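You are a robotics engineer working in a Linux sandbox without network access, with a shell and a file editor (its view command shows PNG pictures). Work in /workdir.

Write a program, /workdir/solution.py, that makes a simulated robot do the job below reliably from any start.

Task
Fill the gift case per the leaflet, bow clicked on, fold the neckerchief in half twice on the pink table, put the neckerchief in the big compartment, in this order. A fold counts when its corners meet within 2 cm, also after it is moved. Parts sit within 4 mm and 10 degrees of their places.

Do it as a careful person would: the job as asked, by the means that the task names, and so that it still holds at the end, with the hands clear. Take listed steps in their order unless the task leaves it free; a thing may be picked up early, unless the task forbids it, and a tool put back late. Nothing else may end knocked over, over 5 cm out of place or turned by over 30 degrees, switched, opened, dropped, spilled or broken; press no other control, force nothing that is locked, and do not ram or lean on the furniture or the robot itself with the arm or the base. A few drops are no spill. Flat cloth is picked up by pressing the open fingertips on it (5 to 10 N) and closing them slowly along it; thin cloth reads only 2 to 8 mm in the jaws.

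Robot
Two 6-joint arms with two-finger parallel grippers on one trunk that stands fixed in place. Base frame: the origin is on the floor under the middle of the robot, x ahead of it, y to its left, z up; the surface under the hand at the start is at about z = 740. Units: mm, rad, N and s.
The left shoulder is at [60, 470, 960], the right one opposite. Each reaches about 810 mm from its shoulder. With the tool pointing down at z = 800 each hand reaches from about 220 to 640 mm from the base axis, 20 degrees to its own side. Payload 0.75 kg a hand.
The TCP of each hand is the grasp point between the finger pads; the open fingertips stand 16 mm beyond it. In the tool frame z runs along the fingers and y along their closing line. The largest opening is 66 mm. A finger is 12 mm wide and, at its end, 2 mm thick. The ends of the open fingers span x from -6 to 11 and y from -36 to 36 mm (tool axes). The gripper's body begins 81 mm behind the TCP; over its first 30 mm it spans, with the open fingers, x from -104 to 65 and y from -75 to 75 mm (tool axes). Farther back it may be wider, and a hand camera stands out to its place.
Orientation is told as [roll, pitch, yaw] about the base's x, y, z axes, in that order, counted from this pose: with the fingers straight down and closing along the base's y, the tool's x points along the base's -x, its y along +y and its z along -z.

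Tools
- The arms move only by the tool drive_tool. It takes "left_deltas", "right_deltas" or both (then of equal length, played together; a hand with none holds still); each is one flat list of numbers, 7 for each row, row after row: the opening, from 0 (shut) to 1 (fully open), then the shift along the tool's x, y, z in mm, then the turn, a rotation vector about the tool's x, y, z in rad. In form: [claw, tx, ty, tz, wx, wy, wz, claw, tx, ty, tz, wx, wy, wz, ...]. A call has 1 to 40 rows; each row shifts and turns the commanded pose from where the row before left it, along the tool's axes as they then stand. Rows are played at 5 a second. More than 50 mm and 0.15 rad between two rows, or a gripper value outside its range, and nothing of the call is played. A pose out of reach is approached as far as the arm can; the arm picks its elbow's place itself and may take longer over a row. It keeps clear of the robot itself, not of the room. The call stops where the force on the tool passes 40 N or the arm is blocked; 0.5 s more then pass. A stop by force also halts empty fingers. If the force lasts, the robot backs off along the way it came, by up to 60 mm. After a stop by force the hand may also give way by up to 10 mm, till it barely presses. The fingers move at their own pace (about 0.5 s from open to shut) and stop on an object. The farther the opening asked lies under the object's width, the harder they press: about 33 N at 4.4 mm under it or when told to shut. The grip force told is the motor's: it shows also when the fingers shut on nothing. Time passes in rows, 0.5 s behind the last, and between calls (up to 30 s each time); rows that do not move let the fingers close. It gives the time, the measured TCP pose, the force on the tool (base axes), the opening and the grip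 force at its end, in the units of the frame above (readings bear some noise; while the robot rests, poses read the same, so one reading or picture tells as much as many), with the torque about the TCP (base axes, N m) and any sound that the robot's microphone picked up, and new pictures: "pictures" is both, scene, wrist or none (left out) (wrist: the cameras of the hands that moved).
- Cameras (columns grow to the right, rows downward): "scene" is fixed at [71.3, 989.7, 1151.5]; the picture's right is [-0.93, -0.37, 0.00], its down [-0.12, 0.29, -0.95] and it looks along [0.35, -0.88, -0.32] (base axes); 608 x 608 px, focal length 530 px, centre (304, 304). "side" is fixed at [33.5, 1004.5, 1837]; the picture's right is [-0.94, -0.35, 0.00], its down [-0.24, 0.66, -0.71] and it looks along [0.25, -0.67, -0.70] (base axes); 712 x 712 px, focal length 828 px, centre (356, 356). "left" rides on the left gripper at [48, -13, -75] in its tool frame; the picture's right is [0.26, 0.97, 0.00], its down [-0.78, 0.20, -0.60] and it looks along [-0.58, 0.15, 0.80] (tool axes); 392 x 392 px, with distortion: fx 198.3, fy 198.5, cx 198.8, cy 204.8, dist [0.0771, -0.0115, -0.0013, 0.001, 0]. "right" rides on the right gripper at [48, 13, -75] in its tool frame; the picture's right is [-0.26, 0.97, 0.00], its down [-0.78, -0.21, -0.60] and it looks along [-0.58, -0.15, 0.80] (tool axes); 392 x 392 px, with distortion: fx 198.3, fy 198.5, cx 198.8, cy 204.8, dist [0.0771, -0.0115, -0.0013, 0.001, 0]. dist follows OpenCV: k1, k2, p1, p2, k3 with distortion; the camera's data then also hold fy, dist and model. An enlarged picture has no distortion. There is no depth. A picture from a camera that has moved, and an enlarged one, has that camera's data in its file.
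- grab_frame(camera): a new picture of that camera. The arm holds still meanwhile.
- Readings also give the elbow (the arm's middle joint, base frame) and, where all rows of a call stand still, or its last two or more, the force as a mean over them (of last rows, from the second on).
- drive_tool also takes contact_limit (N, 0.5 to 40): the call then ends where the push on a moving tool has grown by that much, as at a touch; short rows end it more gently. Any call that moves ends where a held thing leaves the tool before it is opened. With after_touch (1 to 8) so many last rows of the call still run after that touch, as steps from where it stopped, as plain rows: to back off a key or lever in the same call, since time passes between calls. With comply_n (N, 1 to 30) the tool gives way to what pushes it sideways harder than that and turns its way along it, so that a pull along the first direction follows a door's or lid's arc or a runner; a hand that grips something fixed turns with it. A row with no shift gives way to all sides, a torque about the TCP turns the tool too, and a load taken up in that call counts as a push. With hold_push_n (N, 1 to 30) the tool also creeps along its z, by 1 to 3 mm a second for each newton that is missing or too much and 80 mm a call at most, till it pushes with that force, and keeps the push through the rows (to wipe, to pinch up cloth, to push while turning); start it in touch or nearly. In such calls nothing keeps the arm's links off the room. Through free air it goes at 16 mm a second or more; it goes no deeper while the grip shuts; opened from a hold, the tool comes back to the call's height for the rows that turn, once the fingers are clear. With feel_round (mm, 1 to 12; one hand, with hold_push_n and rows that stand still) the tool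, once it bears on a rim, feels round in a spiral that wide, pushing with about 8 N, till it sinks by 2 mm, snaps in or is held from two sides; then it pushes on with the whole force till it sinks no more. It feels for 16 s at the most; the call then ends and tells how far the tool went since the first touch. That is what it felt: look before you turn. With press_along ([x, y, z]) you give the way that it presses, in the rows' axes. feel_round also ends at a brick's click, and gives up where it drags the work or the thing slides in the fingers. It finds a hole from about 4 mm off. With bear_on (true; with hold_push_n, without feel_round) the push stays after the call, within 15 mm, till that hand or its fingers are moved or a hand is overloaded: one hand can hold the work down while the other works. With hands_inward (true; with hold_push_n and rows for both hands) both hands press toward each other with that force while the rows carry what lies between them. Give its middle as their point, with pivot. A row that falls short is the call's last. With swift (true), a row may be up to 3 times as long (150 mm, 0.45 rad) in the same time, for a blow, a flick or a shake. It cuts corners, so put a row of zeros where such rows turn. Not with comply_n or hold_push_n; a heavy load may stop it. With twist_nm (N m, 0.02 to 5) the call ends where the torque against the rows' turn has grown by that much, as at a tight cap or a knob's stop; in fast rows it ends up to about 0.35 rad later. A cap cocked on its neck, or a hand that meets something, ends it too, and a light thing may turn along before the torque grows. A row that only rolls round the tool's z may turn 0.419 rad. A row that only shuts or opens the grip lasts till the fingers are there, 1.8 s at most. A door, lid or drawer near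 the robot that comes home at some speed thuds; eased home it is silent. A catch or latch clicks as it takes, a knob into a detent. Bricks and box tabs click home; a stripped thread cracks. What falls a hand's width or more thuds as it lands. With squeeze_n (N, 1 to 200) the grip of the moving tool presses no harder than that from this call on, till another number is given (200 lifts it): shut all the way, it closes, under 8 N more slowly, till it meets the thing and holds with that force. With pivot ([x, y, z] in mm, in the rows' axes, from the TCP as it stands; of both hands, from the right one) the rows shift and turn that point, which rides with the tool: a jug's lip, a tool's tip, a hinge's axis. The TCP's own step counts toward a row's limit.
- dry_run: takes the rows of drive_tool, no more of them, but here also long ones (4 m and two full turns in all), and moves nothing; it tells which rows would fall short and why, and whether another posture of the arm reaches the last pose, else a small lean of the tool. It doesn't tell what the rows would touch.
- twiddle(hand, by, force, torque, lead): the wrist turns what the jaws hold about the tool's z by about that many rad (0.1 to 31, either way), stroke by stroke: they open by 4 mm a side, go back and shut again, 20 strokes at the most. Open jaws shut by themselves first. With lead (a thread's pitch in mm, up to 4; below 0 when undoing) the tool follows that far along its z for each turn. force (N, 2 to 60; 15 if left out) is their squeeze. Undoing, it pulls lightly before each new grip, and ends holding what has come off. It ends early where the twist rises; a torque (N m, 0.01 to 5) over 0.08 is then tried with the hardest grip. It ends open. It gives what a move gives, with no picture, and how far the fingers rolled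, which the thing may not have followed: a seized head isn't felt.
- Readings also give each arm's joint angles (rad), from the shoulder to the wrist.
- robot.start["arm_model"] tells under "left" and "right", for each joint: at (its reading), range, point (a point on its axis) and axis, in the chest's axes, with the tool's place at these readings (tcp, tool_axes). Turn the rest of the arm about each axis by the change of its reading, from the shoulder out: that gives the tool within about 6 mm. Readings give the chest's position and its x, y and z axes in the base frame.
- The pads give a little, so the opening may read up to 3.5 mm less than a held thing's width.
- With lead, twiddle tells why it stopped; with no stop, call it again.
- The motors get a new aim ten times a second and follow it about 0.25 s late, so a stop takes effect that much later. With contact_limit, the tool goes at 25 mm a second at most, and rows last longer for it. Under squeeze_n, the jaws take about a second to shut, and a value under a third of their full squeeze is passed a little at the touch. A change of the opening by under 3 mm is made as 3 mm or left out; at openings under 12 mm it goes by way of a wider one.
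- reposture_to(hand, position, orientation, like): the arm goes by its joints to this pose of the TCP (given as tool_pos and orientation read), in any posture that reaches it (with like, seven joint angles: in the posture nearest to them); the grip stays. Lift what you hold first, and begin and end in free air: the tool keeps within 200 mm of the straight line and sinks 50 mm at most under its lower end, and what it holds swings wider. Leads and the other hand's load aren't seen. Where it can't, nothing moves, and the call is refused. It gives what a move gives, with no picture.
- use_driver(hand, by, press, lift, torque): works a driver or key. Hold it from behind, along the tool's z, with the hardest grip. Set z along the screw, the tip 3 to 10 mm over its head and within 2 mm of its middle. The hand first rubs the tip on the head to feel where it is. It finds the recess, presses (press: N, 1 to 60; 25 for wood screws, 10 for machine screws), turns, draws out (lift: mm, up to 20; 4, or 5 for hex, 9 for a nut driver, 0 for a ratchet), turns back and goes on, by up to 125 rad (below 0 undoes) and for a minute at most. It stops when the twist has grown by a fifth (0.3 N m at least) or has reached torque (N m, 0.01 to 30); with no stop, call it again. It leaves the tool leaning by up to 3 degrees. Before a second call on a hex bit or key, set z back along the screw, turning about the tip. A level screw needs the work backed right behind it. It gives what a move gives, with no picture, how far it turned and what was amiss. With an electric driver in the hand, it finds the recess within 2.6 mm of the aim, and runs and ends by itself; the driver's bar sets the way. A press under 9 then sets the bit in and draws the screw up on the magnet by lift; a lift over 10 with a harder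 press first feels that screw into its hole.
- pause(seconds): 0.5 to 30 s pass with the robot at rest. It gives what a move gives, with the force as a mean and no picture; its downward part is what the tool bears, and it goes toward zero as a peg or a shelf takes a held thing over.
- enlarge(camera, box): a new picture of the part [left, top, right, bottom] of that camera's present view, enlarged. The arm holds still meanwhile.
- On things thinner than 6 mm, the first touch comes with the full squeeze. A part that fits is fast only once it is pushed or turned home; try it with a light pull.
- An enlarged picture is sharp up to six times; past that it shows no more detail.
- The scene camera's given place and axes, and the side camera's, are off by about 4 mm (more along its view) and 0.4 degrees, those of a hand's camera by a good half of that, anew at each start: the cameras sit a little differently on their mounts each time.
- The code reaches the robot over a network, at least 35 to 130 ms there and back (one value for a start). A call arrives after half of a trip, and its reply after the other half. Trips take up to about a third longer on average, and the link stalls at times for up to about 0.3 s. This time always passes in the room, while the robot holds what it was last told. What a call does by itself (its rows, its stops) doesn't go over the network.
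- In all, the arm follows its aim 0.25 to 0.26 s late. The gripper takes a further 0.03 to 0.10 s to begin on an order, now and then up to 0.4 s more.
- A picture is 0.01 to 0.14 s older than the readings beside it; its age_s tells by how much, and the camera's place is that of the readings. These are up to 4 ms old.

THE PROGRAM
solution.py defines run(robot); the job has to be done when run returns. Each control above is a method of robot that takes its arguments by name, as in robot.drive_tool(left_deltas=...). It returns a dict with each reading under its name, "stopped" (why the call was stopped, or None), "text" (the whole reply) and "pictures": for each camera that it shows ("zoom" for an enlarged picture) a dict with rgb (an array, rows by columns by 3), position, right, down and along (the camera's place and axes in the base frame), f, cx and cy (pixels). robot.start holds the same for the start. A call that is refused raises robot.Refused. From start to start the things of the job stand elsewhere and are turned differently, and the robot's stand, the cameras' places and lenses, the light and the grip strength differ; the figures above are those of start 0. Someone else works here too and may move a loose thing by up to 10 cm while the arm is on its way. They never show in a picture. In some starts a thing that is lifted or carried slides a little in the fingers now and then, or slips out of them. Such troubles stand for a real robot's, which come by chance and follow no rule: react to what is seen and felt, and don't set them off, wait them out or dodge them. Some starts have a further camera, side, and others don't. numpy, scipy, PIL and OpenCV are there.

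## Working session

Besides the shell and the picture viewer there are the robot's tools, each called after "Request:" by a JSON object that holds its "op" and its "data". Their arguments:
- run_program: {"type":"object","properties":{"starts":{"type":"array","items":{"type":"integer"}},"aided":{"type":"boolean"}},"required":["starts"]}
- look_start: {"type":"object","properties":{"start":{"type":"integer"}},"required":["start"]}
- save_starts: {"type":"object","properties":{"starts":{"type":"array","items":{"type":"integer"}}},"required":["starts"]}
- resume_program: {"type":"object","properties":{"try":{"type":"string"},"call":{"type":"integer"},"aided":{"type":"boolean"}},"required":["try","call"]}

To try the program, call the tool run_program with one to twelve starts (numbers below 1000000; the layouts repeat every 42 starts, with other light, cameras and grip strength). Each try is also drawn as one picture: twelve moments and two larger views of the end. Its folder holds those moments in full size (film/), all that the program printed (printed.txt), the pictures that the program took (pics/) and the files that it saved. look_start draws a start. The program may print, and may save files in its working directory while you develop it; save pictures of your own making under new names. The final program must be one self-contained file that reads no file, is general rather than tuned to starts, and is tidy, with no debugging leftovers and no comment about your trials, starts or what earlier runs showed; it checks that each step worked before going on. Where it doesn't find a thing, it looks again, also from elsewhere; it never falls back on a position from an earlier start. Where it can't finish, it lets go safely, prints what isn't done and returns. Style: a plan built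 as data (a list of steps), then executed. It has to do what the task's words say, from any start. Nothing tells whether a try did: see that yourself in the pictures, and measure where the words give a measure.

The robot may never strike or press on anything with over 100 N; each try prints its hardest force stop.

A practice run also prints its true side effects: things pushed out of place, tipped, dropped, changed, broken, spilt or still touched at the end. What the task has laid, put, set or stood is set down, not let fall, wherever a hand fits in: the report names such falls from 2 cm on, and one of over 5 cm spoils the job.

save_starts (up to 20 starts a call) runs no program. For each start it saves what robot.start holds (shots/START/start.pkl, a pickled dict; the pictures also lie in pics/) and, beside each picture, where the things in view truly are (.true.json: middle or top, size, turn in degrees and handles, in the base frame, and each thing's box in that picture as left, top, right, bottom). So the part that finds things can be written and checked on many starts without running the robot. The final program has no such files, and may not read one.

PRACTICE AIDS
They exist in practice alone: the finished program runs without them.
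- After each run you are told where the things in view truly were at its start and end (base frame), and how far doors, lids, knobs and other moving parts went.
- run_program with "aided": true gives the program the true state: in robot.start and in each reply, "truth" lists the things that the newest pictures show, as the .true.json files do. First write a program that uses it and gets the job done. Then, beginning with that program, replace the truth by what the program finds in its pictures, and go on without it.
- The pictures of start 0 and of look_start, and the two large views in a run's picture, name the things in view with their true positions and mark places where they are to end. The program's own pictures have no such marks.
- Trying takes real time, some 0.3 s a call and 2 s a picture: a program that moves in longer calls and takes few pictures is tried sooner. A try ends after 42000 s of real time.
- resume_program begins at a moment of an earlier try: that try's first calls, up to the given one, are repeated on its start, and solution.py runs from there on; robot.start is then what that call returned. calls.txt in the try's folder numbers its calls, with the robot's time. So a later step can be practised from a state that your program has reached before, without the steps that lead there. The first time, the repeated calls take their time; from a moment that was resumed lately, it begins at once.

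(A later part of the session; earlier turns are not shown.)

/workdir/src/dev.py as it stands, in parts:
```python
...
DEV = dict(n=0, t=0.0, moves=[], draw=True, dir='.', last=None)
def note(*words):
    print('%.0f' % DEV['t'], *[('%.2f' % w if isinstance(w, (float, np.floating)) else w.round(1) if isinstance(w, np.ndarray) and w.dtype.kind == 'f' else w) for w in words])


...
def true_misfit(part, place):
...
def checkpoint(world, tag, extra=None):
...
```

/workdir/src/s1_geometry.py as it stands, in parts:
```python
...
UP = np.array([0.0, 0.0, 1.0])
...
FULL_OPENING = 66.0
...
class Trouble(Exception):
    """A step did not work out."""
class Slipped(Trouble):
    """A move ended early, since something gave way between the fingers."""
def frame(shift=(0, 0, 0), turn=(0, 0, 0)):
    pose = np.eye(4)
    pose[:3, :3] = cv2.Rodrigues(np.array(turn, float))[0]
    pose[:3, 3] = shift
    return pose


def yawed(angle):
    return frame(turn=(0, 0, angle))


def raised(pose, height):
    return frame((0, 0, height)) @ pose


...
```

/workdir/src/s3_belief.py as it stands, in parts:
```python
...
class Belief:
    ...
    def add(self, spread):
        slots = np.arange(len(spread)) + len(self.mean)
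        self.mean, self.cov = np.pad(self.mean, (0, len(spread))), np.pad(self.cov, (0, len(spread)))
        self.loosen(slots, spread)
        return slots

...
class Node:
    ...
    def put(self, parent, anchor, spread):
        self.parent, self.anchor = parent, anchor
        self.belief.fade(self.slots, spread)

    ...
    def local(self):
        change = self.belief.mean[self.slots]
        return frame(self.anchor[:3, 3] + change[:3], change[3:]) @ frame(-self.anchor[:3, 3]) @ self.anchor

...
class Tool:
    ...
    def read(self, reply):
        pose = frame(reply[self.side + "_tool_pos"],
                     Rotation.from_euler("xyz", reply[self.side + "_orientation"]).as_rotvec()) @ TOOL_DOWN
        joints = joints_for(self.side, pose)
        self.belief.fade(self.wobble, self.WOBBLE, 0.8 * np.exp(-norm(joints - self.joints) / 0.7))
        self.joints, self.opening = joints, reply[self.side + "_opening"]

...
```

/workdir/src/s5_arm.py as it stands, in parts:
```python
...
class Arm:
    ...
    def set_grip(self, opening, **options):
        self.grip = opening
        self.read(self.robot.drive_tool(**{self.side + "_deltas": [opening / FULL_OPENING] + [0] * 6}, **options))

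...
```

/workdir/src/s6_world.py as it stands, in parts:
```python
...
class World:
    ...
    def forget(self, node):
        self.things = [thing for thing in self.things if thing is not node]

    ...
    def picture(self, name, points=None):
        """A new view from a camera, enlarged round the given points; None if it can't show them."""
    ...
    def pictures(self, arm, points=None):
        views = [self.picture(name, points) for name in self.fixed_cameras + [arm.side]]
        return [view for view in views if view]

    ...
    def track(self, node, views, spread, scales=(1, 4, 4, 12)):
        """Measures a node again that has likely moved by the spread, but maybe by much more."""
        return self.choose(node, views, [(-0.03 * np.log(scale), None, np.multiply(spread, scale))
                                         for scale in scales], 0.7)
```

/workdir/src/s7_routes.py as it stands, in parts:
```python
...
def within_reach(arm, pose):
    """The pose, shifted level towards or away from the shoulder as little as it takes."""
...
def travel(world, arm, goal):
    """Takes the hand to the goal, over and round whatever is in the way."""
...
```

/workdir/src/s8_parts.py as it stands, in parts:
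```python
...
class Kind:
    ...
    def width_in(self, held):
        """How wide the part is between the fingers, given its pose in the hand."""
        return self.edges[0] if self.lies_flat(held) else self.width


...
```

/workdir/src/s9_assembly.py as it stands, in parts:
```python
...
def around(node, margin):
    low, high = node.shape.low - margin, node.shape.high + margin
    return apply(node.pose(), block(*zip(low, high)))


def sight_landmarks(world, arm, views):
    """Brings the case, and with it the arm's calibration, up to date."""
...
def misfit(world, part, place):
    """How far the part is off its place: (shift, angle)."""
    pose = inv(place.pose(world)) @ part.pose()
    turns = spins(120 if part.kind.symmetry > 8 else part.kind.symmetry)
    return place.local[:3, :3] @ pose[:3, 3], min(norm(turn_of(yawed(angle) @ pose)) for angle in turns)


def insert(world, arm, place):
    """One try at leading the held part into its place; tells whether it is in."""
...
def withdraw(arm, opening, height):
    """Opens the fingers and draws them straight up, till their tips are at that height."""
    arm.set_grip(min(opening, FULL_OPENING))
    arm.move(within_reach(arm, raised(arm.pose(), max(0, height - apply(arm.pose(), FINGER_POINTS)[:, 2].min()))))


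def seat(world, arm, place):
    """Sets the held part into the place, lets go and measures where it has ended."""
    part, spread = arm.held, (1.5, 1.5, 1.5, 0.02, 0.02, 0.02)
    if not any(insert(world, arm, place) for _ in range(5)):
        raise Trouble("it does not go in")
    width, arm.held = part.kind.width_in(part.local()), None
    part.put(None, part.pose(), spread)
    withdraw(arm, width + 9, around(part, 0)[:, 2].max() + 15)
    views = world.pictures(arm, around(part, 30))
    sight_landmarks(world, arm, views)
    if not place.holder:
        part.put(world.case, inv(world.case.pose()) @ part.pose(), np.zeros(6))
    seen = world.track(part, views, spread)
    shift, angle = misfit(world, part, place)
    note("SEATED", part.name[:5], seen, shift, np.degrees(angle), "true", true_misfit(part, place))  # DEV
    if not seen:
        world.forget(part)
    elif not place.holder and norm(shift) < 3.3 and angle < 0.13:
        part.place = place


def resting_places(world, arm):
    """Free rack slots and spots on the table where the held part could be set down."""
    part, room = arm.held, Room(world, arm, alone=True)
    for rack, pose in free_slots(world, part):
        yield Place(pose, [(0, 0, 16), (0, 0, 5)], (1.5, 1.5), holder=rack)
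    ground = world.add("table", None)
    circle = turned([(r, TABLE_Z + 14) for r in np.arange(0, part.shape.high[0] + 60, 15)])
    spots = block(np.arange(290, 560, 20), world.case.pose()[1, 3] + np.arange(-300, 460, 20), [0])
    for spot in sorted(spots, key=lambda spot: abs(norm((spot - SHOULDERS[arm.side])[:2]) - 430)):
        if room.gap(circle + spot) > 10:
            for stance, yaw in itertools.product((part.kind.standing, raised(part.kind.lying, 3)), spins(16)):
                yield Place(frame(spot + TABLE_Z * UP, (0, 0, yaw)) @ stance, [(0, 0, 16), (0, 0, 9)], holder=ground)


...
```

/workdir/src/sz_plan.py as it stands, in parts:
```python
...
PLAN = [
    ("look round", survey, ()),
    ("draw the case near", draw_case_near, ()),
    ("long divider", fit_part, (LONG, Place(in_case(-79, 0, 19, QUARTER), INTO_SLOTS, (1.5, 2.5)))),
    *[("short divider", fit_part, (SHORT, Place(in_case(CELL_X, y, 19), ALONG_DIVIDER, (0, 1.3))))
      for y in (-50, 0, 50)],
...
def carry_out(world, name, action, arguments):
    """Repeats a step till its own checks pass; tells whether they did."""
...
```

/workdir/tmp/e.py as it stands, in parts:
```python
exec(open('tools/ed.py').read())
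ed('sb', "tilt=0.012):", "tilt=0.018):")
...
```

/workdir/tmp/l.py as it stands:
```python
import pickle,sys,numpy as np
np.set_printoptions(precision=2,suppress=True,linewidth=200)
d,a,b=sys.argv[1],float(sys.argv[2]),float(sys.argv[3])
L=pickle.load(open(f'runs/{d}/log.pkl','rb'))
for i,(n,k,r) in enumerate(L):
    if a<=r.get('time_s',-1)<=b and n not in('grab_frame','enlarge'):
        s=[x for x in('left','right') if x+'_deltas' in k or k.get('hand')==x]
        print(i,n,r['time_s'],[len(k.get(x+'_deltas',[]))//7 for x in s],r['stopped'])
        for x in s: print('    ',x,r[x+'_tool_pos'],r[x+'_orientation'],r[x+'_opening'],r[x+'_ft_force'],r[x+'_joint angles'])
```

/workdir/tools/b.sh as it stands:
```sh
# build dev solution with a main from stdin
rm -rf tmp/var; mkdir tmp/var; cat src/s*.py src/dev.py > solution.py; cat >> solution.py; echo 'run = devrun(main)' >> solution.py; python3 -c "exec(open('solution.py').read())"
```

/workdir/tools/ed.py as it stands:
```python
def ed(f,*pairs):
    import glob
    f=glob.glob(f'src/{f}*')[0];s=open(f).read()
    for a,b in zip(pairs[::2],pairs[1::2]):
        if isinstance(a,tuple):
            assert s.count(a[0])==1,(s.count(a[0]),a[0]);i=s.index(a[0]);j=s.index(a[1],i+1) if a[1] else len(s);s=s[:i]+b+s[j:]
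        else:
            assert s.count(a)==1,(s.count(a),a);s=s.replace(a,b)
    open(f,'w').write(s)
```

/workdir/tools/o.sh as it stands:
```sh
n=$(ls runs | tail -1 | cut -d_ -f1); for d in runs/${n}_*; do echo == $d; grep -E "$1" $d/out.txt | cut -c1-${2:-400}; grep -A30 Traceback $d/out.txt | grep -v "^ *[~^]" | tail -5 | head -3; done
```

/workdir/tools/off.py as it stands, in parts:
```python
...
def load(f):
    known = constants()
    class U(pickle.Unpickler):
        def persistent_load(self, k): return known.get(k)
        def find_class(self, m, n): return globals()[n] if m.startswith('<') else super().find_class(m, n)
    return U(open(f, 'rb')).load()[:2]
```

```bash
cd /workdir && for s in 064_start0 064_start53 064_start5 022_start8; do echo $s; awk '/STEP greet/{p=1} /STEP bow/{p=0} p' runs/$s/out.txt | grep -E "take|settle|entered|RETRY|misfit|held|ERR|down|SEATED|STOP" | cut -c1-100 | sed 's/MISSING.*//'; done
```

```text
064_start0
390 take greeting card left 2.33 [-16.9  26.  120.   -9.3  63.2 -10.4] 30.00
398 ERR greet [-1.5  1.   0. ] 0 
401 settle 2 [-1.7 -0.  -0.7] [1.8 6.1 2.6]
404 settle 1 [-0.9  0.3 -0.8] [1.8 3.1 0.4]
411 held [-2.2 -0.   3.8  0.3 -0.7  0.1]
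411 ERR greet [ 0.7  0.2 -0.6] -0 
416 settle 3 [-0.4  0.4  1.3] [ 0.3 -2.2  2.4]
421 entered [ 0.1 -0.3  5.4] [ 2.  -0.5  3. ]
421 RETRY greeting card
424 held [-1.9 -0.   3.8  0.2 -0.9  0.1]
424 ERR greet [ 0.6  0.6 -0.5] 1 
430 settle 4 [ -5.6   3.9 -11.7] [18.8 24.6 -2.2]
436 entered [-3.6  1.5 -5.4] [ 4.5 -3.  -1.1]
436 held [-2.  -0.   3.7  0.2 -1.1  0.1]
436 ERR greet [0.4 0.9 0.1] 0 
436 misfit [ 2.6  4.2 -0.9] 1.40
436 RETRY greeting card
440 held [-1.9 -0.   3.8  0.1 -0.9  0.1]
440 ERR greet [ 0.5  1.1 -0.6] 1 
442 settle 1 [-0.8  0.4 -2.2] [6.1 4.3 0.1]
448 entered [-0.1  0.7 -2. ] [10.2 -7.3  0.2]
448 held [-1.5  0.   3.8  0.2 -1.   0.1]
448 ERR greet [ 1.9 -1.  -0. ] -0 
448 misfit [-0.4 -0.2  3. ] 0.33
450 down [ 0.1 -0.5 -0. ] [-4.4  4.2  4.3] 
453 SEATED greet True [0.2 0.1 0.2] 0.24 true [-0.6  0.6  0. ] yaw 91.0 tilt 0 case [396.0, 64.0] -8
064_start53
388 take greeting card left 2.28 [-16.3  26.  120.1  -8.9  63.2  -9.9] 30.00
396 ERR greet [ 0.1 -0.1  0. ] 0 
397 settle 0 [ 0.1 -0.7  1.4] [-1.3  1.2  0.8]
400 settle 1 [-0.3  0.2 -0.4] [-0.6  2.9  2.9]
406 held [ 0.2 -0.  -1.3  0.1 -0.  -0.1]
406 ERR greet [1.  0.3 1.6] 0 
410 settle 2 [ 0.4  0.3 -0.1] [1.1 3.8 3.7]
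415 entered [0.4 0.2 1.1] [ 6.4 -3.9 -2.1]
415 held [ 0.9 -0.  -1.5 -0.   0.  -0.1]
415 ERR greet [ 1.3 -0.2  1.7] -0 
415 misfit [-0.2 -0.7  6.7] 0.30
417 down [ 0.6 -0.3  1.6] [-6.8  4.7  3.4] 
420 SEATED greet True [-0.8 -0.8  3.3] 10.05 true [-0.6  0.   0. ] yaw 90.0 tilt 0 case [397.0, 65.0
423 take greeting card left 3.17 [-33.5  64.6  37.9 -41.6  62.1  69.2] 41.65
431 ERR greet [0.4 1.  1.9] 0 
435 settle 2 [-1.5  0.5  0.1] [0.4 3.  1.1]
437 settle 1 [-0.1  0.3 -2. ] [-1.6  3.1 -2.2]
441 held [ 1.7  0.   0.9  0.1 -1.5 -0.7]
441 ERR greet [ 0.5  0.6 -0.6] 1 
443 settle 0 [-0.3 -0.1 -0.1] [ 2.4  1.7 -3.8]
448 entered [ 0.9 -0.2  4.3] [-0.6  2.7  2.7]
448 held [ 1.2 -0.1  0.3  0.4 -4.2 -0.4]
448 ERR greet [0.  1.2 0.3] 0 
448 misfit [ 0.2 -0.4 10.3] 3.09
448 RETRY greeting card
451 held [ 1.5 -0.1  0.7  0.2 -3.6 -0.4]
451 ERR greet [0.2 0.5 0. ] 0 
454 settle 1 [ 0.1 -0.1  1. ] [-2.2  4.9  7.8]
459 entered [ 1.2 -1.7  6.6] [ 1.7 -0.4  1.9]
459 RETRY greeting card
462 held [ 1.4 -0.1  0.6  0.1 -3.7 -0.3]
462 ERR greet [-0.   1.4  0.3] 0 
465 settle 2 [ 1.4 -0.6  0.3] [0.3 2.1 1.8]
470 entered [ 1.3 -2.1  6.5] [-1.1  0.8  2.2]
470 RETRY greeting card
473 held [ 1.4 -0.1  0.5  0.1 -4.  -0.2]
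473 ERR greet [-0.7  1.4 -0.2] 0 
475 settle 1 [ 0.8 -0.5 -0.5] [-0.5 -4.4 -0.5]
480 entered [ 1.  -0.8  6.3] [ 5.6 -2.1  2.8]
480 RETRY greeting card
483 held [ 1.3 -0.1  0.3  0.  -4.1 -0.2]
483 ERR greet [-0.3  1.   0.6] 0 
488 settle 3 [ 1.5 -0.3  1.9] [-2.5 -3.   2.6]
493 entered [-0.7 -0.2  0.4] [ 4.3 -2.2 -0.9]
493 held [ 1.4 -0.1  0.4  0.  -4.  -0.1]
493 ERR greet [-0.1  1.8  0.3] 0 
493 misfit [-0.2  0.7  5.3] 0.50
494 down [-0.2  1.1  0.4] [-4.9  2.4  2.3] 
497 SEATED greet True [0.5 0.3 0.6] 0.22 true [-0.6  0.   0. ] yaw 90.0 tilt 0 case [395.0, 66.0] -9
064_start5
350 take greeting card left 2.25 [-17.9  26.1 119.8  -9.9  63.2 -11.1] 30.00
358 ERR greet [0.3 1.1 0. ] 0 
361 settle 1 [ 1.  -0.1 -0.5] [ 0.3 -5.3  1.2]
364 settle 1 [-0.9  1.  -0.3] [4.8 1.7 0.4]
370 held [-0.2  0.2 -0.9 -0.   0.1 -0.3]
370 ERR greet [ 0.5  1.1 -0.3] 0 
373 settle 1 [-0.7 -0.3 -0.4] [ 0.2  2.6 -7.8]
378 entered [ 1.5 -3.7  6.7] [ 5.6 -4.1  2.3]
378 RETRY greeting card
381 held [-0.1  0.2 -1.1  0.   0.1 -0.3]
381 ERR greet [ 1.2  1.3 -0.1] 0 
384 settle 1 [-0.2  0.1  0.4] [ 2.4  0.1 -2.1]
389 entered [-0.2  0.3 -4.2] [ 9.6 -6.  -1.1]
389 held [ 0.   0.3 -1.  -0.   0.2 -0.4]
389 ERR greet [0.4 1.4 0.6] 0 
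389 misfit [0.4 0.2 0.6] 0.23
390 down [ 0.3 -0.5  0.4] [-7.8  5.1  1.4] 
393 SEATED greet True [-0.3  0.1  0.9] 0.40 true [-0.6 -1.   0. ] yaw 89.0 tilt 0 case [394.0, 67.0]
022_start8
402 take greeting card left 2.24 [-16.4  26.1 119.9  -9.   63.3 -10.1] 30.00
414 settle 0 [ 1.3 -0.5  1.3] [-5.2 -4.7 -4.6]
415 settle 0 [-0.7  0.9  1.2] [ 2.1 -1.2 -0.5]
422 held [ 1.3  0.  -0.2  0.1 -0.1  0. ]
426 settle 2 [0.3 0.6 0.8] [-1.9 -3.2 -2.7]
432 entered [ 0.4 -0.4 -0.6] [ 1.8 -1.  -1.5]
432 held [ 1.6  0.1 -0.1 -0.   0.   0.1]
432 misfit [-0.4 -0.4  4.1] 0.06
434 down [ 0.6 -0.7 -0.5] [-1.9  1.9  1.2] 
436 SEATED greet True [ 0.1 -0.   0. ] 0.13 true None
```

```bash
cd /workdir && python3 - <<'E'
exec(open('tools/ed.py').read())
ed('s9',('def seat(world','def resting_places'),'''def seat(world, arm, place):
    """Sets the held part into the place, lets go and measures where it has ended; in doubt, from a second spot too."""
    part, spread = arm.held, (1.5, 1.5, 1.5, 0.02, 0.02, 0.02)
    if not any(insert(world, arm, place) for _ in range(5)):
        raise Trouble("it does not go in")
    width, arm.held = part.kind.width_in(part.local()), None
    part.put(None, part.pose(), spread)
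    withdraw(arm, width + 9, around(part, 0)[:, 2].max() + 15)
    parent, released = None if place.holder else world.case, part.pose()
    for _ in range(2):
        views = world.pictures(arm, around(part, 30))
        sight_landmarks(world, arm, views)
        part.put(parent, inv(parent.pose()) @ released if parent else released, np.zeros(6))
        seen = world.track(part, views, spread)
        shift, angle = misfit(world, part, place)
        note("SEATED", part.name[:5], seen, shift, np.degrees(angle), "true", true_misfit(part, place))  # DEV
        if seen and norm(shift) < 3.3 and angle < 0.13:
            part.place = parent and place
            return
        arm.grip = FULL_OPENING
        travel(world, arm, within_reach(arm, raised(arm.pose(), 30) @ yawed(-0.5 * np.sign(arm.tool.joints[5]))))
    if not seen:
        world.forget(part)


''')
E
cat > tmp/drop.py <<'E'
def main(robot):
    DEV.update(draw=True, checkpoints=True, shots=False)
    globals()['TRIES'] = 4
    done, old, dice = set(), insert, np.random.default_rng(int(robot.start['left_tool_pos'][0] * 10))
    def dropping(world, arm, place):
        part = arm.held
        if part.kind not in done and not place.holder:
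            done.add(part.kind)
            spot = next(p for p in resting_places(world, arm) if p.holder not in world.racks).pose(world)[:3, 3]
            pose = frame(spot + 55 * UP - part.pose()[:3, 3]) @ arm.pose()
            travel(world, arm, within_reach(arm, pose @ frame(turn=(dice.choice([-.5, .5]), 0, dice.uniform(-1, 1)))))
            for g in (66, 0):
                with contextlib.suppress(Trouble): arm.set_grip(g)
            world.picture(world.fixed_cameras[-1])
            note('DROPPED', [(t['centre'], t['yaw'], t['tilt']) for t in DEV['truth'] if t['name'] == part.name])
            raise Slipped('dropped')
        return old(world, arm, place)
    globals()['insert'] = dropping
    world = DEV['world'] = World(robot)
    for k, (name, f, a) in enumerate(PLAN[:12]):
        if k not in (4, 5, 7):
            note('STEP', name); checkpoint(world, 'step%d' % k)
            if not carry_out(world, name, f, a): note('FAILED', name)
E
cat tmp/drop.py | sh tools/b.sh
```

```text
(no output)
```

Request:
{"op": "run_program", "data": {"starts": [1,12], "aided": true}}

```text
start 1: the program ran to its end; ended at 1311 s after 935 calls; force stops 0; side effects: none; picture: runs/104_start1/film.png
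truly, at the start (base frame, mm): long divider middle [415.0, 202.0, 765.0], turned 0.0 degrees; short divider middle [285.0, 333.0, 765.0], turned -90.0 degrees; short divider middle [285.0, 297.0, 765.0], turned -90.0 degrees; short divider middle [285.0, 261.0, 765.0], turned -90.0 degrees; greeting card middle [285.0, 369.0, 767.0], turned 0.0 degrees; soap box middle [642.0, 387.0, 779.0], turned -51.0 degrees; rose water bottle middle [327.0, 462.0, 785.0], turned -22.0 degrees; amber oil bottle middle [364.0, 338.0, 785.0], turned 147.0 degrees; incense box middle [543.0, 365.0, 779.0], turned -153.0 degrees; red bow middle [650.0, 154.0, 752.0], turned 178.0 degrees; neckerchief middle [415.0, -256.0, 740.0], its own corners [[257.0, -75.0, 740.0], [234.0, -414.0, 740.0], [573.0, -437.0, 740.0], [596.0, -98.0, 740.0]], 100% lying open; pink table top [580.0, -70.0, 740.0], turned -90.0 degrees; big compartment top [447.0, 45.0, 746.0], turned -90.0 degrees; gift case middle [415.0, 45.0, 765.0], turned -90.0 degrees
truly, at the end (base frame, mm): long divider middle [299.0, -18.0, 770.0], turned 5.0 degrees; short divider middle [285.0, 333.0, 765.0], turned -90.0 degrees; short divider middle [289.0, 12.0, 765.0], turned 95.0 degrees; short divider middle [556.0, 472.0, 742.0], turned -59.0 degrees; greeting card middle [448.0, 484.0, 741.0], turned -30.0 degrees; soap box middle [642.0, 387.0, 779.0], turned -51.0 degrees; rose water bottle middle [288.0, 84.0, 791.0], turned 151.0 degrees; amber oil bottle middle [289.0, 35.0, 791.0], turned -45.0 degrees; incense box middle [469.0, 342.0, 779.0], turned -180.0 degrees; red bow middle [416.0, 508.0, 754.0], turned 86.0 degrees; neckerchief middle [415.0, -256.0, 740.0], its own corners [[257.0, -75.0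, 740.0], [234.0, -414.0, 740.0], [573.0, -437.0, 740.0], [596.0, -98.0, 740.0]], 100% lying open; pink table top [580.0, -70.0, 740.0], turned -90.0 degrees; big compartment top [428.0, 62.0, 746.0], turned -89.0 degrees

start 12: the program ran to its end; ended at 989 s after 643 calls; force stops 0; side effects: none; picture: runs/104_start12/film.png
truly, at the start (base frame, mm): long divider middle [415.0, 202.0, 765.0], turned 0.0 degrees; short divider middle [285.0, 333.0, 765.0], turned -90.0 degrees; short divider middle [285.0, 297.0, 765.0], turned -90.0 degrees; short divider middle [285.0, 261.0, 765.0], turned -90.0 degrees; greeting card middle [285.0, 369.0, 767.0], turned 0.0 degrees; soap box middle [592.0, 340.0, 779.0], turned 129.0 degrees; rose water bottle middle [537.0, 272.0, 785.0], turned -84.0 degrees; amber oil bottle middle [710.0, 227.0, 785.0], turned 23.0 degrees; incense box middle [259.0, 215.0, 779.0], turned 64.0 degrees; red bow middle [439.0, 466.0, 752.0], turned 81.0 degrees; neckerchief middle [463.0, -318.0, 740.0], its own corners [[312.0, -131.0, 740.0], [276.0, -469.0, 740.0], [614.0, -505.0, 740.0], [650.0, -167.0, 740.0]], 100% lying open; pink table top [580.0, -70.0, 740.0], turned -90.0 degrees; big compartment top [447.0, 45.0, 746.0], turned -90.0 degrees; gift case middle [415.0, 45.0, 765.0], turned -90.0 degrees
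truly, at the end (base frame, mm): long divider middle [436.0, 160.0, 774.0], turned -47.0 degrees; short divider middle [285.0, 333.0, 765.0], turned -90.0 degrees; short divider middle [297.0, 25.0, 765.0], turned -91.0 degrees; short divider middle [411.0, 331.0, 742.0], turned 154.0 degrees; greeting card middle [472.0, 478.0, 741.0], turned -58.0 degrees; soap box middle [592.0, 340.0, 779.0], turned 129.0 degrees; rose water bottle middle [298.0, 100.0, 791.0], turned 75.0 degrees; amber oil bottle middle [296.0, 49.0, 791.0], turned 84.0 degrees; incense box middle [299.0, 0.0, 785.0], turned -90.0 degrees; red bow middle [592.0, 420.0, 754.0], turned -114.0 degrees; neckerchief middle [463.0, -318.0, 740.0], its own corners [[312.0, -131.0, 740.0], [276.0, -469.0, 740.0], [614.0, -505.0, 740.0], [650.0, -167.0, 740.0]], 100% lying open; pink table top [580.0, -70.0, 740.0], turned -90.0 degrees; big compartment top [437.0, 74.0, 746.0], turned -90.0 degrees; gift case middle [406.0, 74.0, 765.0], turned -90.0 degrees
```

```bash
cd /workdir; sh tools/o.sh 'STEP|DROPPED|take|SEATED|TROUBLE|STOP|RETRY|FAILED' 130
```

```text
== runs/104_start1
0 STEP look round
50 STEP draw the case near
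78 STEP long divider
81 take long divider left [-35.1  36.9  90.3   0.   52.8 -35. ] 0.00
95 DROPPED [([281.0, 14.0, 773.0], 1.0, 90)]
95 TROUBLE dropped
120 take long divider left [-68.7  45.3  78.3  -9.8  58.8 108.8] 8.59
134 TROUBLE it has been moved
186 take long divider left [-71.9  41.5  85.8  -0.   52.8 107. ] 0.00
202 TROUBLE it has been moved
202 take long divider left [-62.6  43.5  77.4   0.   59.1 -52.3] 0.00
212 TROUBLE it is not where it was
212 FAILED long divider
212 STEP short divider
217 take short divider left [-42.3  16.4 129.5   0.   34.1 -42. ] 0.00
234 DROPPED [([285.0, 333.0, 765.0], -90.0, 0), ([285.0, 297.0, 765.0], -90.0, 0), ([556.0, 472.0, 742.0], -59.0, 90)]
234 TROUBLE dropped
239 take short divider left [-37.   13.7 134.4   0.   31.9 -36.9] 0.00
268 RETRY short divider
286 RETRY short divider
302 RETRY short divider
318 RETRY short divider
333 RETRY short divider
334 TROUBLE it does not go in
354 SEATED short True [-0.7 -0.2 -0. ] 0.20 true [-112.  249.    0.] yaw 90.0 tilt 0 case [396.0, 66.0] -90.0
354 take short divider left [-42.5  16.3 129.6   0.   33.9 -42.3] 0.16
385 RETRY short divider
401 RETRY short divider
417 RETRY short divider
434 RETRY short divider
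451 RETRY short divider
452 TROUBLE it does not go in
469 SEATED short True [ 0.4 -0.3  0. ] 0.16 true [-111.  249.    0.] yaw 90.0 tilt 0 case [396.0, 66.0] -90.0
469 take short divider left [-42.3  16.5 129.3  -0.3  34.2 -42. ] 0.15
497 RETRY short divider
517 RETRY short divider
541 SEATED short True [-0.2  1.8 -0.2] 3.61 true [-0.6  2.9  0. ] yaw 95.0 tilt 0 case [397.0, 62.0] -89.0
541 STEP incense box
546 take incense box left [-11.8  39.3  79.5   0.   61.2 -39.2] 0.00
563 DROPPED [([495.0, 431.0, 779.0], 156.0, 0)]
563 TROUBLE dropped
619 take incense box left [-5.2 30.2 96.6  0.  53.2 17.1] 0.00
648 RETRY incense box
658 RETRY incense box
667 RETRY incense box
676 RETRY incense box
685 RETRY incense box
686 TROUBLE it does not go in
700 SEATED incen True [-1.1  0.3 -0.8] 1.25 true [-394.1  -64.1 -740. ] yaw 180.0 tilt 0 case [397.0, 62.0] -89.0
700 take incense box left [-17.8  29.1  98.7   1.3  52.7 -18.3] 1.20
721 RETRY incense box
731 RETRY incense box
740 RETRY incense box
752 RETRY incense box
766 RETRY incense box
768 TROUBLE it does not go in
784 SEATED incen True [ 0.1  0.  -0.7] 0.96 true [-393.1  -63.8 -740. ] yaw -180.0 tilt 0 case [397.0, 62.0] -89.0
784 take incense box left [-17.7  29.2  98.5   1.1  52.6 -18.2] 0.94
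806 RETRY incense box
815 RETRY incense box
824 RETRY incense box
832 RETRY incense box
847 RETRY incense box
849 TROUBLE it does not go in
849 FAILED incense box
849 STEP amber oil bottle
865 SEATED incen True [-0.2  1.2 -0.7] 1.15 true [-393.1  -62.6 -740. ] yaw -180.0 tilt 0 case [397.0, 62.0] -89.0
865 take amber oil bottle left [-23.5  12.9 122.5   0.   44.7   6.6] 0.00
879 DROPPED [([504.0, 564.0, 759.0], 121.0, 90)]
879 TROUBLE dropped
902 take amber oil bottle left [ 15.5  54.9  59.4  -5.4  85.  -14.4] 20.00
911 TROUBLE it is not where it was
937 take amber oil bottle left [ 13.6  46.5  80.3  -8.9  82.1 -14.3] 30.00
974 SEATED amber True [ 0.1 -1.2  2. ] 1.21 true [-0.2 -0.1  0. ] yaw -45.0 tilt 0 case [397.0, 62.0] -89.0
974 STEP rose water bottle
974 take rose water bottle left [ -1.5   3.8 136.2   0.   40.    0.1] 0.00
993 DROPPED [([429.0, 521.0, 759.0], 18.0, 90)]
993 TROUBLE dropped
1016 take rose water bottle left [ 33.5  34.7 112.2 -47.4  57.  -38.7] 40.00
1060 SEATED rose  True [ 0.9 -2.4  1.6] 0.47 true [-0.3 -1.1  0. ] yaw 151.0 tilt 0 case [397.0, 62.0] -89.0
1060 STEP greeting card
1060 take greeting card left [-16.2  27.6 118.4  -9.8  68.2 170.4] 35.00
1083 DROPPED [([453.0, 494.0, 741.0], -29.0, 90)]
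1083 TROUBLE dropped
1110 take greeting card left [-30.7  34.2 105.9 -18.   71.8 -20.1] 35.00
1117 TROUBLE it is not where it was
1139 take greeting card left [-26.6  30.6 112.1 -15.7  70.1 163.3] 35.00
1147 TROUBLE it has been moved
1147 take greeting card left [  3.1  30.2 110.4   0.   39.4  33.1] 0.00
1169 TROUBLE the fingers missed it
1169 FAILED greeting card
1169 STEP bow
1173 take red bow left [-24.8  62.6  48.8 -16.7  41.8  32.3] 30.00
1200 DROPPED [([416.0, 508.0, 754.0], 86.0, 48), ([423.0, 520.0, 754.0], 92.0, 48)]
1200 TROUBLE dropped
1233 take red bow left [ 13.4  24.  123.7 -28.9  29.4  91.5] 15.00
1242 TROUBLE it is not where it was
1267 take red bow left [ 14.   23.6 124.4 -29.2  29.1  91.9] 15.00
1276 TROUBLE it is not where it was
1302 take red bow left [ 14.2  23.7 124.2 -29.1  29.8  93.9] 15.00
1311 TROUBLE it is not where it was
1311 FAILED bow
== runs/104_start12
0 STEP look round
48 STEP draw the case near
76 STEP long divider
79 take long divider left [-35.8  36.4  91.2   0.   52.4 -35.5] 0.00
95 DROPPED [([262.0, 35.0, 796.0], 42.0, 30), ([273.0, 14.0, 791.0], 36.0, 56)]
95 TROUBLE dropped
101 TROUBLE it is not in the hand
151 TROUBLE it is not to be seen
206 TROUBLE it is not to be seen
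206 FAILED long divider
206 STEP short divider
206 take short divider left [-44.5  15.3 131.5   0.   33.2 135.8] 0.00
234 DROPPED [([285.0, 333.0, 765.0], -90.0, 0), ([285.0, 297.0, 765.0], -90.0, 0), ([411.0, 331.0, 742.0], 154.0, 90)]
234 TROUBLE dropped
240 take short divider left [-38.   13.3 135.1   0.   31.6 -38. ] 0.00
280 SEATED short True [-0.2 -0.   0.2] 0.41 true [-0.8  1.   0. ] yaw -91.0 tilt 0 case [406.0, 74.0] -90.0
280 STEP incense box
284 take incense box left [-54.6  13.3 126.3   0.   40.4 -24.1] 0.00
302 DROPPED [([533.0, 398.0, 759.0], 137.0, 90)]
302 TROUBLE dropped
357 take incense box left [-22.   31.2 120.7  97.2  26.1  46.7] 40.00
399 SEATED incen True [1.2 0.6 0.2] 0.83 true [0.2 1.5 0. ] yaw -90.0 tilt 180 case [406.0, 74.0] -90.0
399 STEP amber oil bottle
402 take amber oil bottle left [-19.5  57.   49.3  -7.2  39.2  12. ] 35.00
419 DROPPED [([532.0, 448.0, 759.0], -1.0, 90)]
419 TROUBLE dropped
472 take amber oil bottle left [ -20.1   39.    96.5   44.5   51.3 -144.6] 33.23
516 SEATED amber True [-0.9 -1.5  1.6] 0.19 true [-1.8  0.   0. ] yaw 84.0 tilt 0 case [406.0, 74.0] -90.0
516 STEP rose water bottle
516 take rose water bottle left [-23.   41.3  72.3   0.   66.4  -5.1] 0.00
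537 DROPPED [([509.0, 523.0, 759.0], 28.0, 90)]
537 TROUBLE dropped
589 take rose water bottle left [ 25.4  35.9 104.  -48.5  49.9 122.8] 35.00
628 SEATED rose  True [ 0.5 -0.2  1.2] 0.39 true [0.2 1.  0. ] yaw 75.0 tilt 0 case [406.0, 74.0] -90.0
628 STEP greeting card
628 take greeting card left [-15.9  32.2 114.1 -10.5  72.9  -9. ] 40.00
645 DROPPED [([472.0, 478.0, 741.0], -58.0, 90)]
645 TROUBLE dropped
697 take greeting card left [-25.8  35.  107.8 -16.7  74.9 -15.7] 40.00
710 TROUBLE it is not where it was
762 take greeting card left [-25.8  35.1 107.8 -16.7  74.9 -15.7] 40.00
772 TROUBLE it has been moved
772 TROUBLE no way to grasp it
772 FAILED greeting card
772 STEP bow
772 take red bow left [  0.4  22.6 126.6  -9.5  16.2  19. ] 15.00
780 TROUBLE it is not where it was
832 take red bow left [-12.4  25.5 120.5   4.   19.1  -8.7] 15.00
855 DROPPED [([592.0, 420.0, 754.0], -114.0, 48), ([592.0, 419.0, 754.0], -114.0, 48), ([572.0, 442.0, 754.0], 173.0, 48)]
855 TROUBLE dropped
910 take red bow left [-4.1 42.7 85.1 -7.9 38.3 24.8] 15.00
923 TROUBLE it is not where it was
975 take red bow left [-4.2 42.7 85.1 -7.6 38.2 23.9] 15.00
988 TROUBLE it is not where it was
988 FAILED bow
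```

```bash
cd /workdir && for s in 1 12; do awk '/STEP greet/{p=1} /STEP bow/{p=0} p' runs/104_start$s/out.txt | grep -E "candidate greet|DROPP|TROUBLE|GONE" | cut -c1-90 | head -32; done; ls runs/104_start12/v*.jpg | wc -l; python3 - <<'E'
import pickle
L=pickle.load(open('/workdir/runs/104_start12/log.pkl','rb'))
print([(i,k.get('camera')) for i,(n,k,r) in enumerate(L) if 645<r.get('time_s',0)<700 and n=='grab_frame'])
E
```

```text
1066 candidate greeting card [285.1 369.1 767. ] -0.00 0.86
1083 DROPPED [([453.0, 494.0, 741.0], -29.0, 90)]
1083 TROUBLE dropped
1110 candidate greeting card [285.2 260.6 767. ] 0.25 0.33
1114 GONE ['greeting card']
1114 candidate greeting card [285.  260.2 767. ] 0.21 0.34
1117 candidate greeting card [285.6 259.2 767. ] -0.00 0.25
1117 candidate greeting card [264.6 247.9 767. ] -0.04 0.15
1117 candidate greeting card [264.  249.2 767. ] -0.04 0.17
1117 candidate greeting card [271.4 206.7 767. ] -0.07 0.18
1117 TROUBLE it is not where it was
1139 candidate greeting card [284.8 297.8 767. ] 0.25 0.25
1147 GONE ['greeting card']
1147 candidate greeting card [285. 298. 767.] 0.14 0.24
1147 candidate greeting card [ 767.2 -222.   761. ] 0.14 0.39
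1147 candidate greeting card [ 791.8 -194.1  761. ] 0.14 0.17
1147 candidate greeting card [299.1 115.2 767. ] 0.14 0.42
1147 candidate greeting card [495.8 116.7 767. ] 0.13 0.46
1147 candidate greeting card [494.7 135.5 747. ] 0.14 0.36
1147 candidate greeting card [489.8 135.4 747. ] 0.14 0.38
1147 candidate greeting card [448.2 493.8 741. ] 0.12 0.62
1147 candidate greeting card [448.4 493.5 741. ] 0.12 0.61
1147 TROUBLE it has been moved
1159 candidate greeting card [448.2 492.3 741. ] -0.00 0.52
1159 candidate greeting card [448.2 492.3 741. ] -0.04 0.52
1159 candidate greeting card [448.2 492.3 741. ] -0.04 0.52
1159 candidate greeting card [448.2 492.3 741. ] -0.07 0.52
1169 TROUBLE the fingers missed it
635 candidate greeting card [280.3 366.4 767. ] -0.00 0.95
645 DROPPED [([472.0, 478.0, 741.0], -58.0, 90)]
645 TROUBLE dropped
669 candidate greeting card [280.  295.6 767. ] 0.23 0.23
707 GONE ['greeting card']
707 candidate greeting card [279.4 294.  767. ] 0.20 0.27
710 candidate greeting card [280.5 292.9 767. ] -0.00 0.24
710 candidate greeting card [283.5 315.5 767. ] -0.04 0.22
710 candidate greeting card [283.  284.8 767. ] -0.04 0.16
710 candidate greeting card [338.2 324.5 767. ] -0.07 0.18
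710 TROUBLE it is not where it was
733 candidate greeting card [280.1 295.3 767. ] 0.23 0.22
772 GONE ['greeting card']
772 candidate greeting card [279.6 291.8 767. ] 0.19 0.25
772 candidate greeting card [488.1 130.9 767. ] 0.16 0.39
772 candidate greeting card [ 792.4 -268.3  761. ] 0.15 0.41
772 candidate greeting card [379.  146.2 767. ] 0.14 0.30
772 candidate greeting card [350.2  -2.  767. ] 0.14 0.40
772 candidate greeting card [292.7 149.4 747. ] 0.10 0.57
772 candidate greeting card [293.2 149.4 747. ] 0.10 0.49
772 candidate greeting card [346.5  16.2 747. ] 0.10 0.20
772 candidate greeting card [348.7  21.2 747. ] 0.10 0.23
772 TROUBLE it has been moved
772 TROUBLE no way to grasp it
311
[]
```

```bash
cd /workdir && python3 - <<'E'
import glob,re,collections,numpy as np
S=collections.defaultdict(list)
for f in sorted(glob.glob('runs/0[6-9]*/out.txt')+glob.glob('runs/1*/out.txt')):
    t=open(f).read()
    if 'STEP look' not in t: continue
    t=t.split('STEP draw')[0]; best={}
    for k,(n,p,b,s) in enumerate(re.findall(r'candidate ([a-z ]+) \[([^\]]*)\] (\S+) (\S+)',t)):
        if n=='gift case': continue
        key=n if n!='short divider' else (n,k)
        if key not in best or float(b)+float(s)>sum(best[key]): best[key]=(float(b),float(s))
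    for k,v in best.items(): S[k if isinstance(k,str) else k[0]].append((v[1],v[0],f.split('start')[1].split('/')[0]))
for k,v in S.items(): print(k,len(v),sorted(set(v))[:5],np.median([x[0] for x in v]))
E
```

```text
leaflet 84 [(0.44, 0.09, '17'), (0.46, 0.09, '17'), (0.47, 0.09, '17'), (0.76, 0.06, '2'), (0.76, 0.19, '17')] 0.83
long rack 84 [(0.64, 0.13, '18'), (0.64, 0.14, '12'), (0.65, 0.13, '13'), (0.65, 0.13, '18'), (0.65, 0.16, '15')] 0.695
short rack 84 [(0.74, 0.15, '12'), (0.74, 0.19, '21'), (0.74, 0.2, '21'), (0.75, 0.16, '12'), (0.75, 0.19, '21')] 0.82
neckerchief 84 [(0.73, 0.22, '17'), (0.73, 0.23, '1'), (0.74, 0.23, '1'), (0.75, 0.21, '29'), (0.75, 0.23, '1')] 0.79
soap box 84 [(0.71, 0.21, '25'), (0.75, 0.21, '17'), (0.77, 0.21, '17'), (0.79, 0.21, '17'), (0.8, 0.21, '1')] 0.87
incense box 84 [(0.77, 0.18, '25'), (0.78, 0.14, '29'), (0.78, 0.17, '4'), (0.79, 0.16, '12'), (0.8, 0.14, '29')] 0.88
rose water bottle 84 [(0.77, 0.12, '1'), (0.78, 0.12, '1'), (0.79, 0.11, '1'), (0.82, 0.1, '11'), (0.83, 0.1, '11')] 0.88
amber oil bottle 84 [(0.85, 0.12, '16'), (0.86, 0.12, '16'), (0.86, 0.12, '20'), (0.86, 0.13, '13'), (0.86, 0.13, '16')] 0.92
red bow 84 [(0.74, 0.18, '29'), (0.75, 0.18, '29'), (0.77, 0.26, '1'), (0.79, 0.2, '19'), (0.79, 0.27, '1')] 0.85
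short divider 252 [(0.61, 0.31, '5'), (0.65, 0.31, '5'), (0.66, 0.31, '2'), (0.66, 0.31, '29'), (0.67, 0.31, '5')] 0.85
greeting card 84 [(0.88, 0.3, '12'), (0.88, 0.3, '22'), (0.9, 0.3, '12'), (0.9, 0.31, '20'), (0.91, 0.29, '21')] 0.93
long divider 84 [(0.27, 0.1, '30'), (0.68, 0.3, '7'), (0.7, 0.12, '19'), (0.7, 0.3, '7'), (0.71, 0.31, '29')] 0.765
```

```bash
cd /workdir && awk '$1>=1147 && $1<=1169' runs/104_start1/out.txt | grep -v candidate | cut -c1-120; python3 tmp/l.py 104_start1 1163 1169 | cut -c1-130; awk '$1>=772 && $1<=780' runs/104_start12/out.txt | grep -E "bow|GONE"
```

```text
1147 GONE ['greeting card']
1147 TROUBLE it has been moved
1147 take greeting card left [  3.1  30.2 110.4   0.   39.4  33.1] 0.00
1159 ERR greet [-7.1 -0.5  0. ] 0 MISSING []
1162 settle 1 [-1.   0.4 -0.8] [-0.5  2.8 -4.3]
1163 settle 0 [ 0.7  0.4 -0.4] [ 2.7 -3.5  1.9]
1166 gripped 40.80 29.50 [-4.  -2.  13.2]
1169 TROUBLE the fingers missed it
1169 FAILED greeting card
1169 STEP bow
1169 CHECKPOINT step11 839
834 drive_tool 1163.0 [2] None
     left [452.1, 487.4, 758.9] [0.056, 0.028, -0.58] 66.0 [-1.5, 0.8, 1.0] [-0.012, 0.522, 0.0, 1.934, -0.099, 0.682, -0.518]
835 drive_tool 1164.1 [3] None
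     left [453.3, 485.7, 757.1] [0.059, 0.025, -0.581] 65.8 [0.0, 0.6, 2.6] [-0.007, 0.527, 0.0, 1.934, -0.103, 0.672, -0.51]
836 drive_tool 1165.7 [5] None
     left [453.4, 485.8, 757.0] [0.059, 0.023, -0.581] 66.0 [-1.9, -0.3, 10.8] [-0.007, 0.527, 0.0, 1.934, -0.101, 0.67, -0.511]
837 drive_tool 1167.1 [1] None
     left [451.2, 479.8, 756.3] [0.051, 0.03, -0.592] 40.8 [-4.0, -2.0, 13.2] [0.005, 0.527, 0.0, 1.936, -0.094, 0.679, -0.513]
838 drive_tool 1168.0 [1] None
     left [450.9, 477.6, 756.5] [0.053, 0.033, -0.585] 64.5 [-6.5, -3.9, 12.4] [0.012, 0.527, 0.0, 1.936, -0.098, 0.681, -0.499]
772 GONE ['greeting card']
772 STEP bow
772 PLAN red bow 1.67
772 take red bow left [  0.4  22.6 126.6  -9.5  16.2  19. ] 15.00
777 GONE ['red bow']
777 candidate red bow [429.9 459.5 752. ] 0.24 0.89
777 candidate red bow [429.9 459.5 752. ] 0.24 0.87
780 candidate red bow [429.2 461.9 752. ] -0.00 0.11
780 candidate red bow [453.6 467.9 752. ] -0.04 0.16
780 candidate red bow [453.8 467.8 752. ] -0.04 0.16
780 candidate red bow [451.4 395.8 752. ] -0.07 0.24
```

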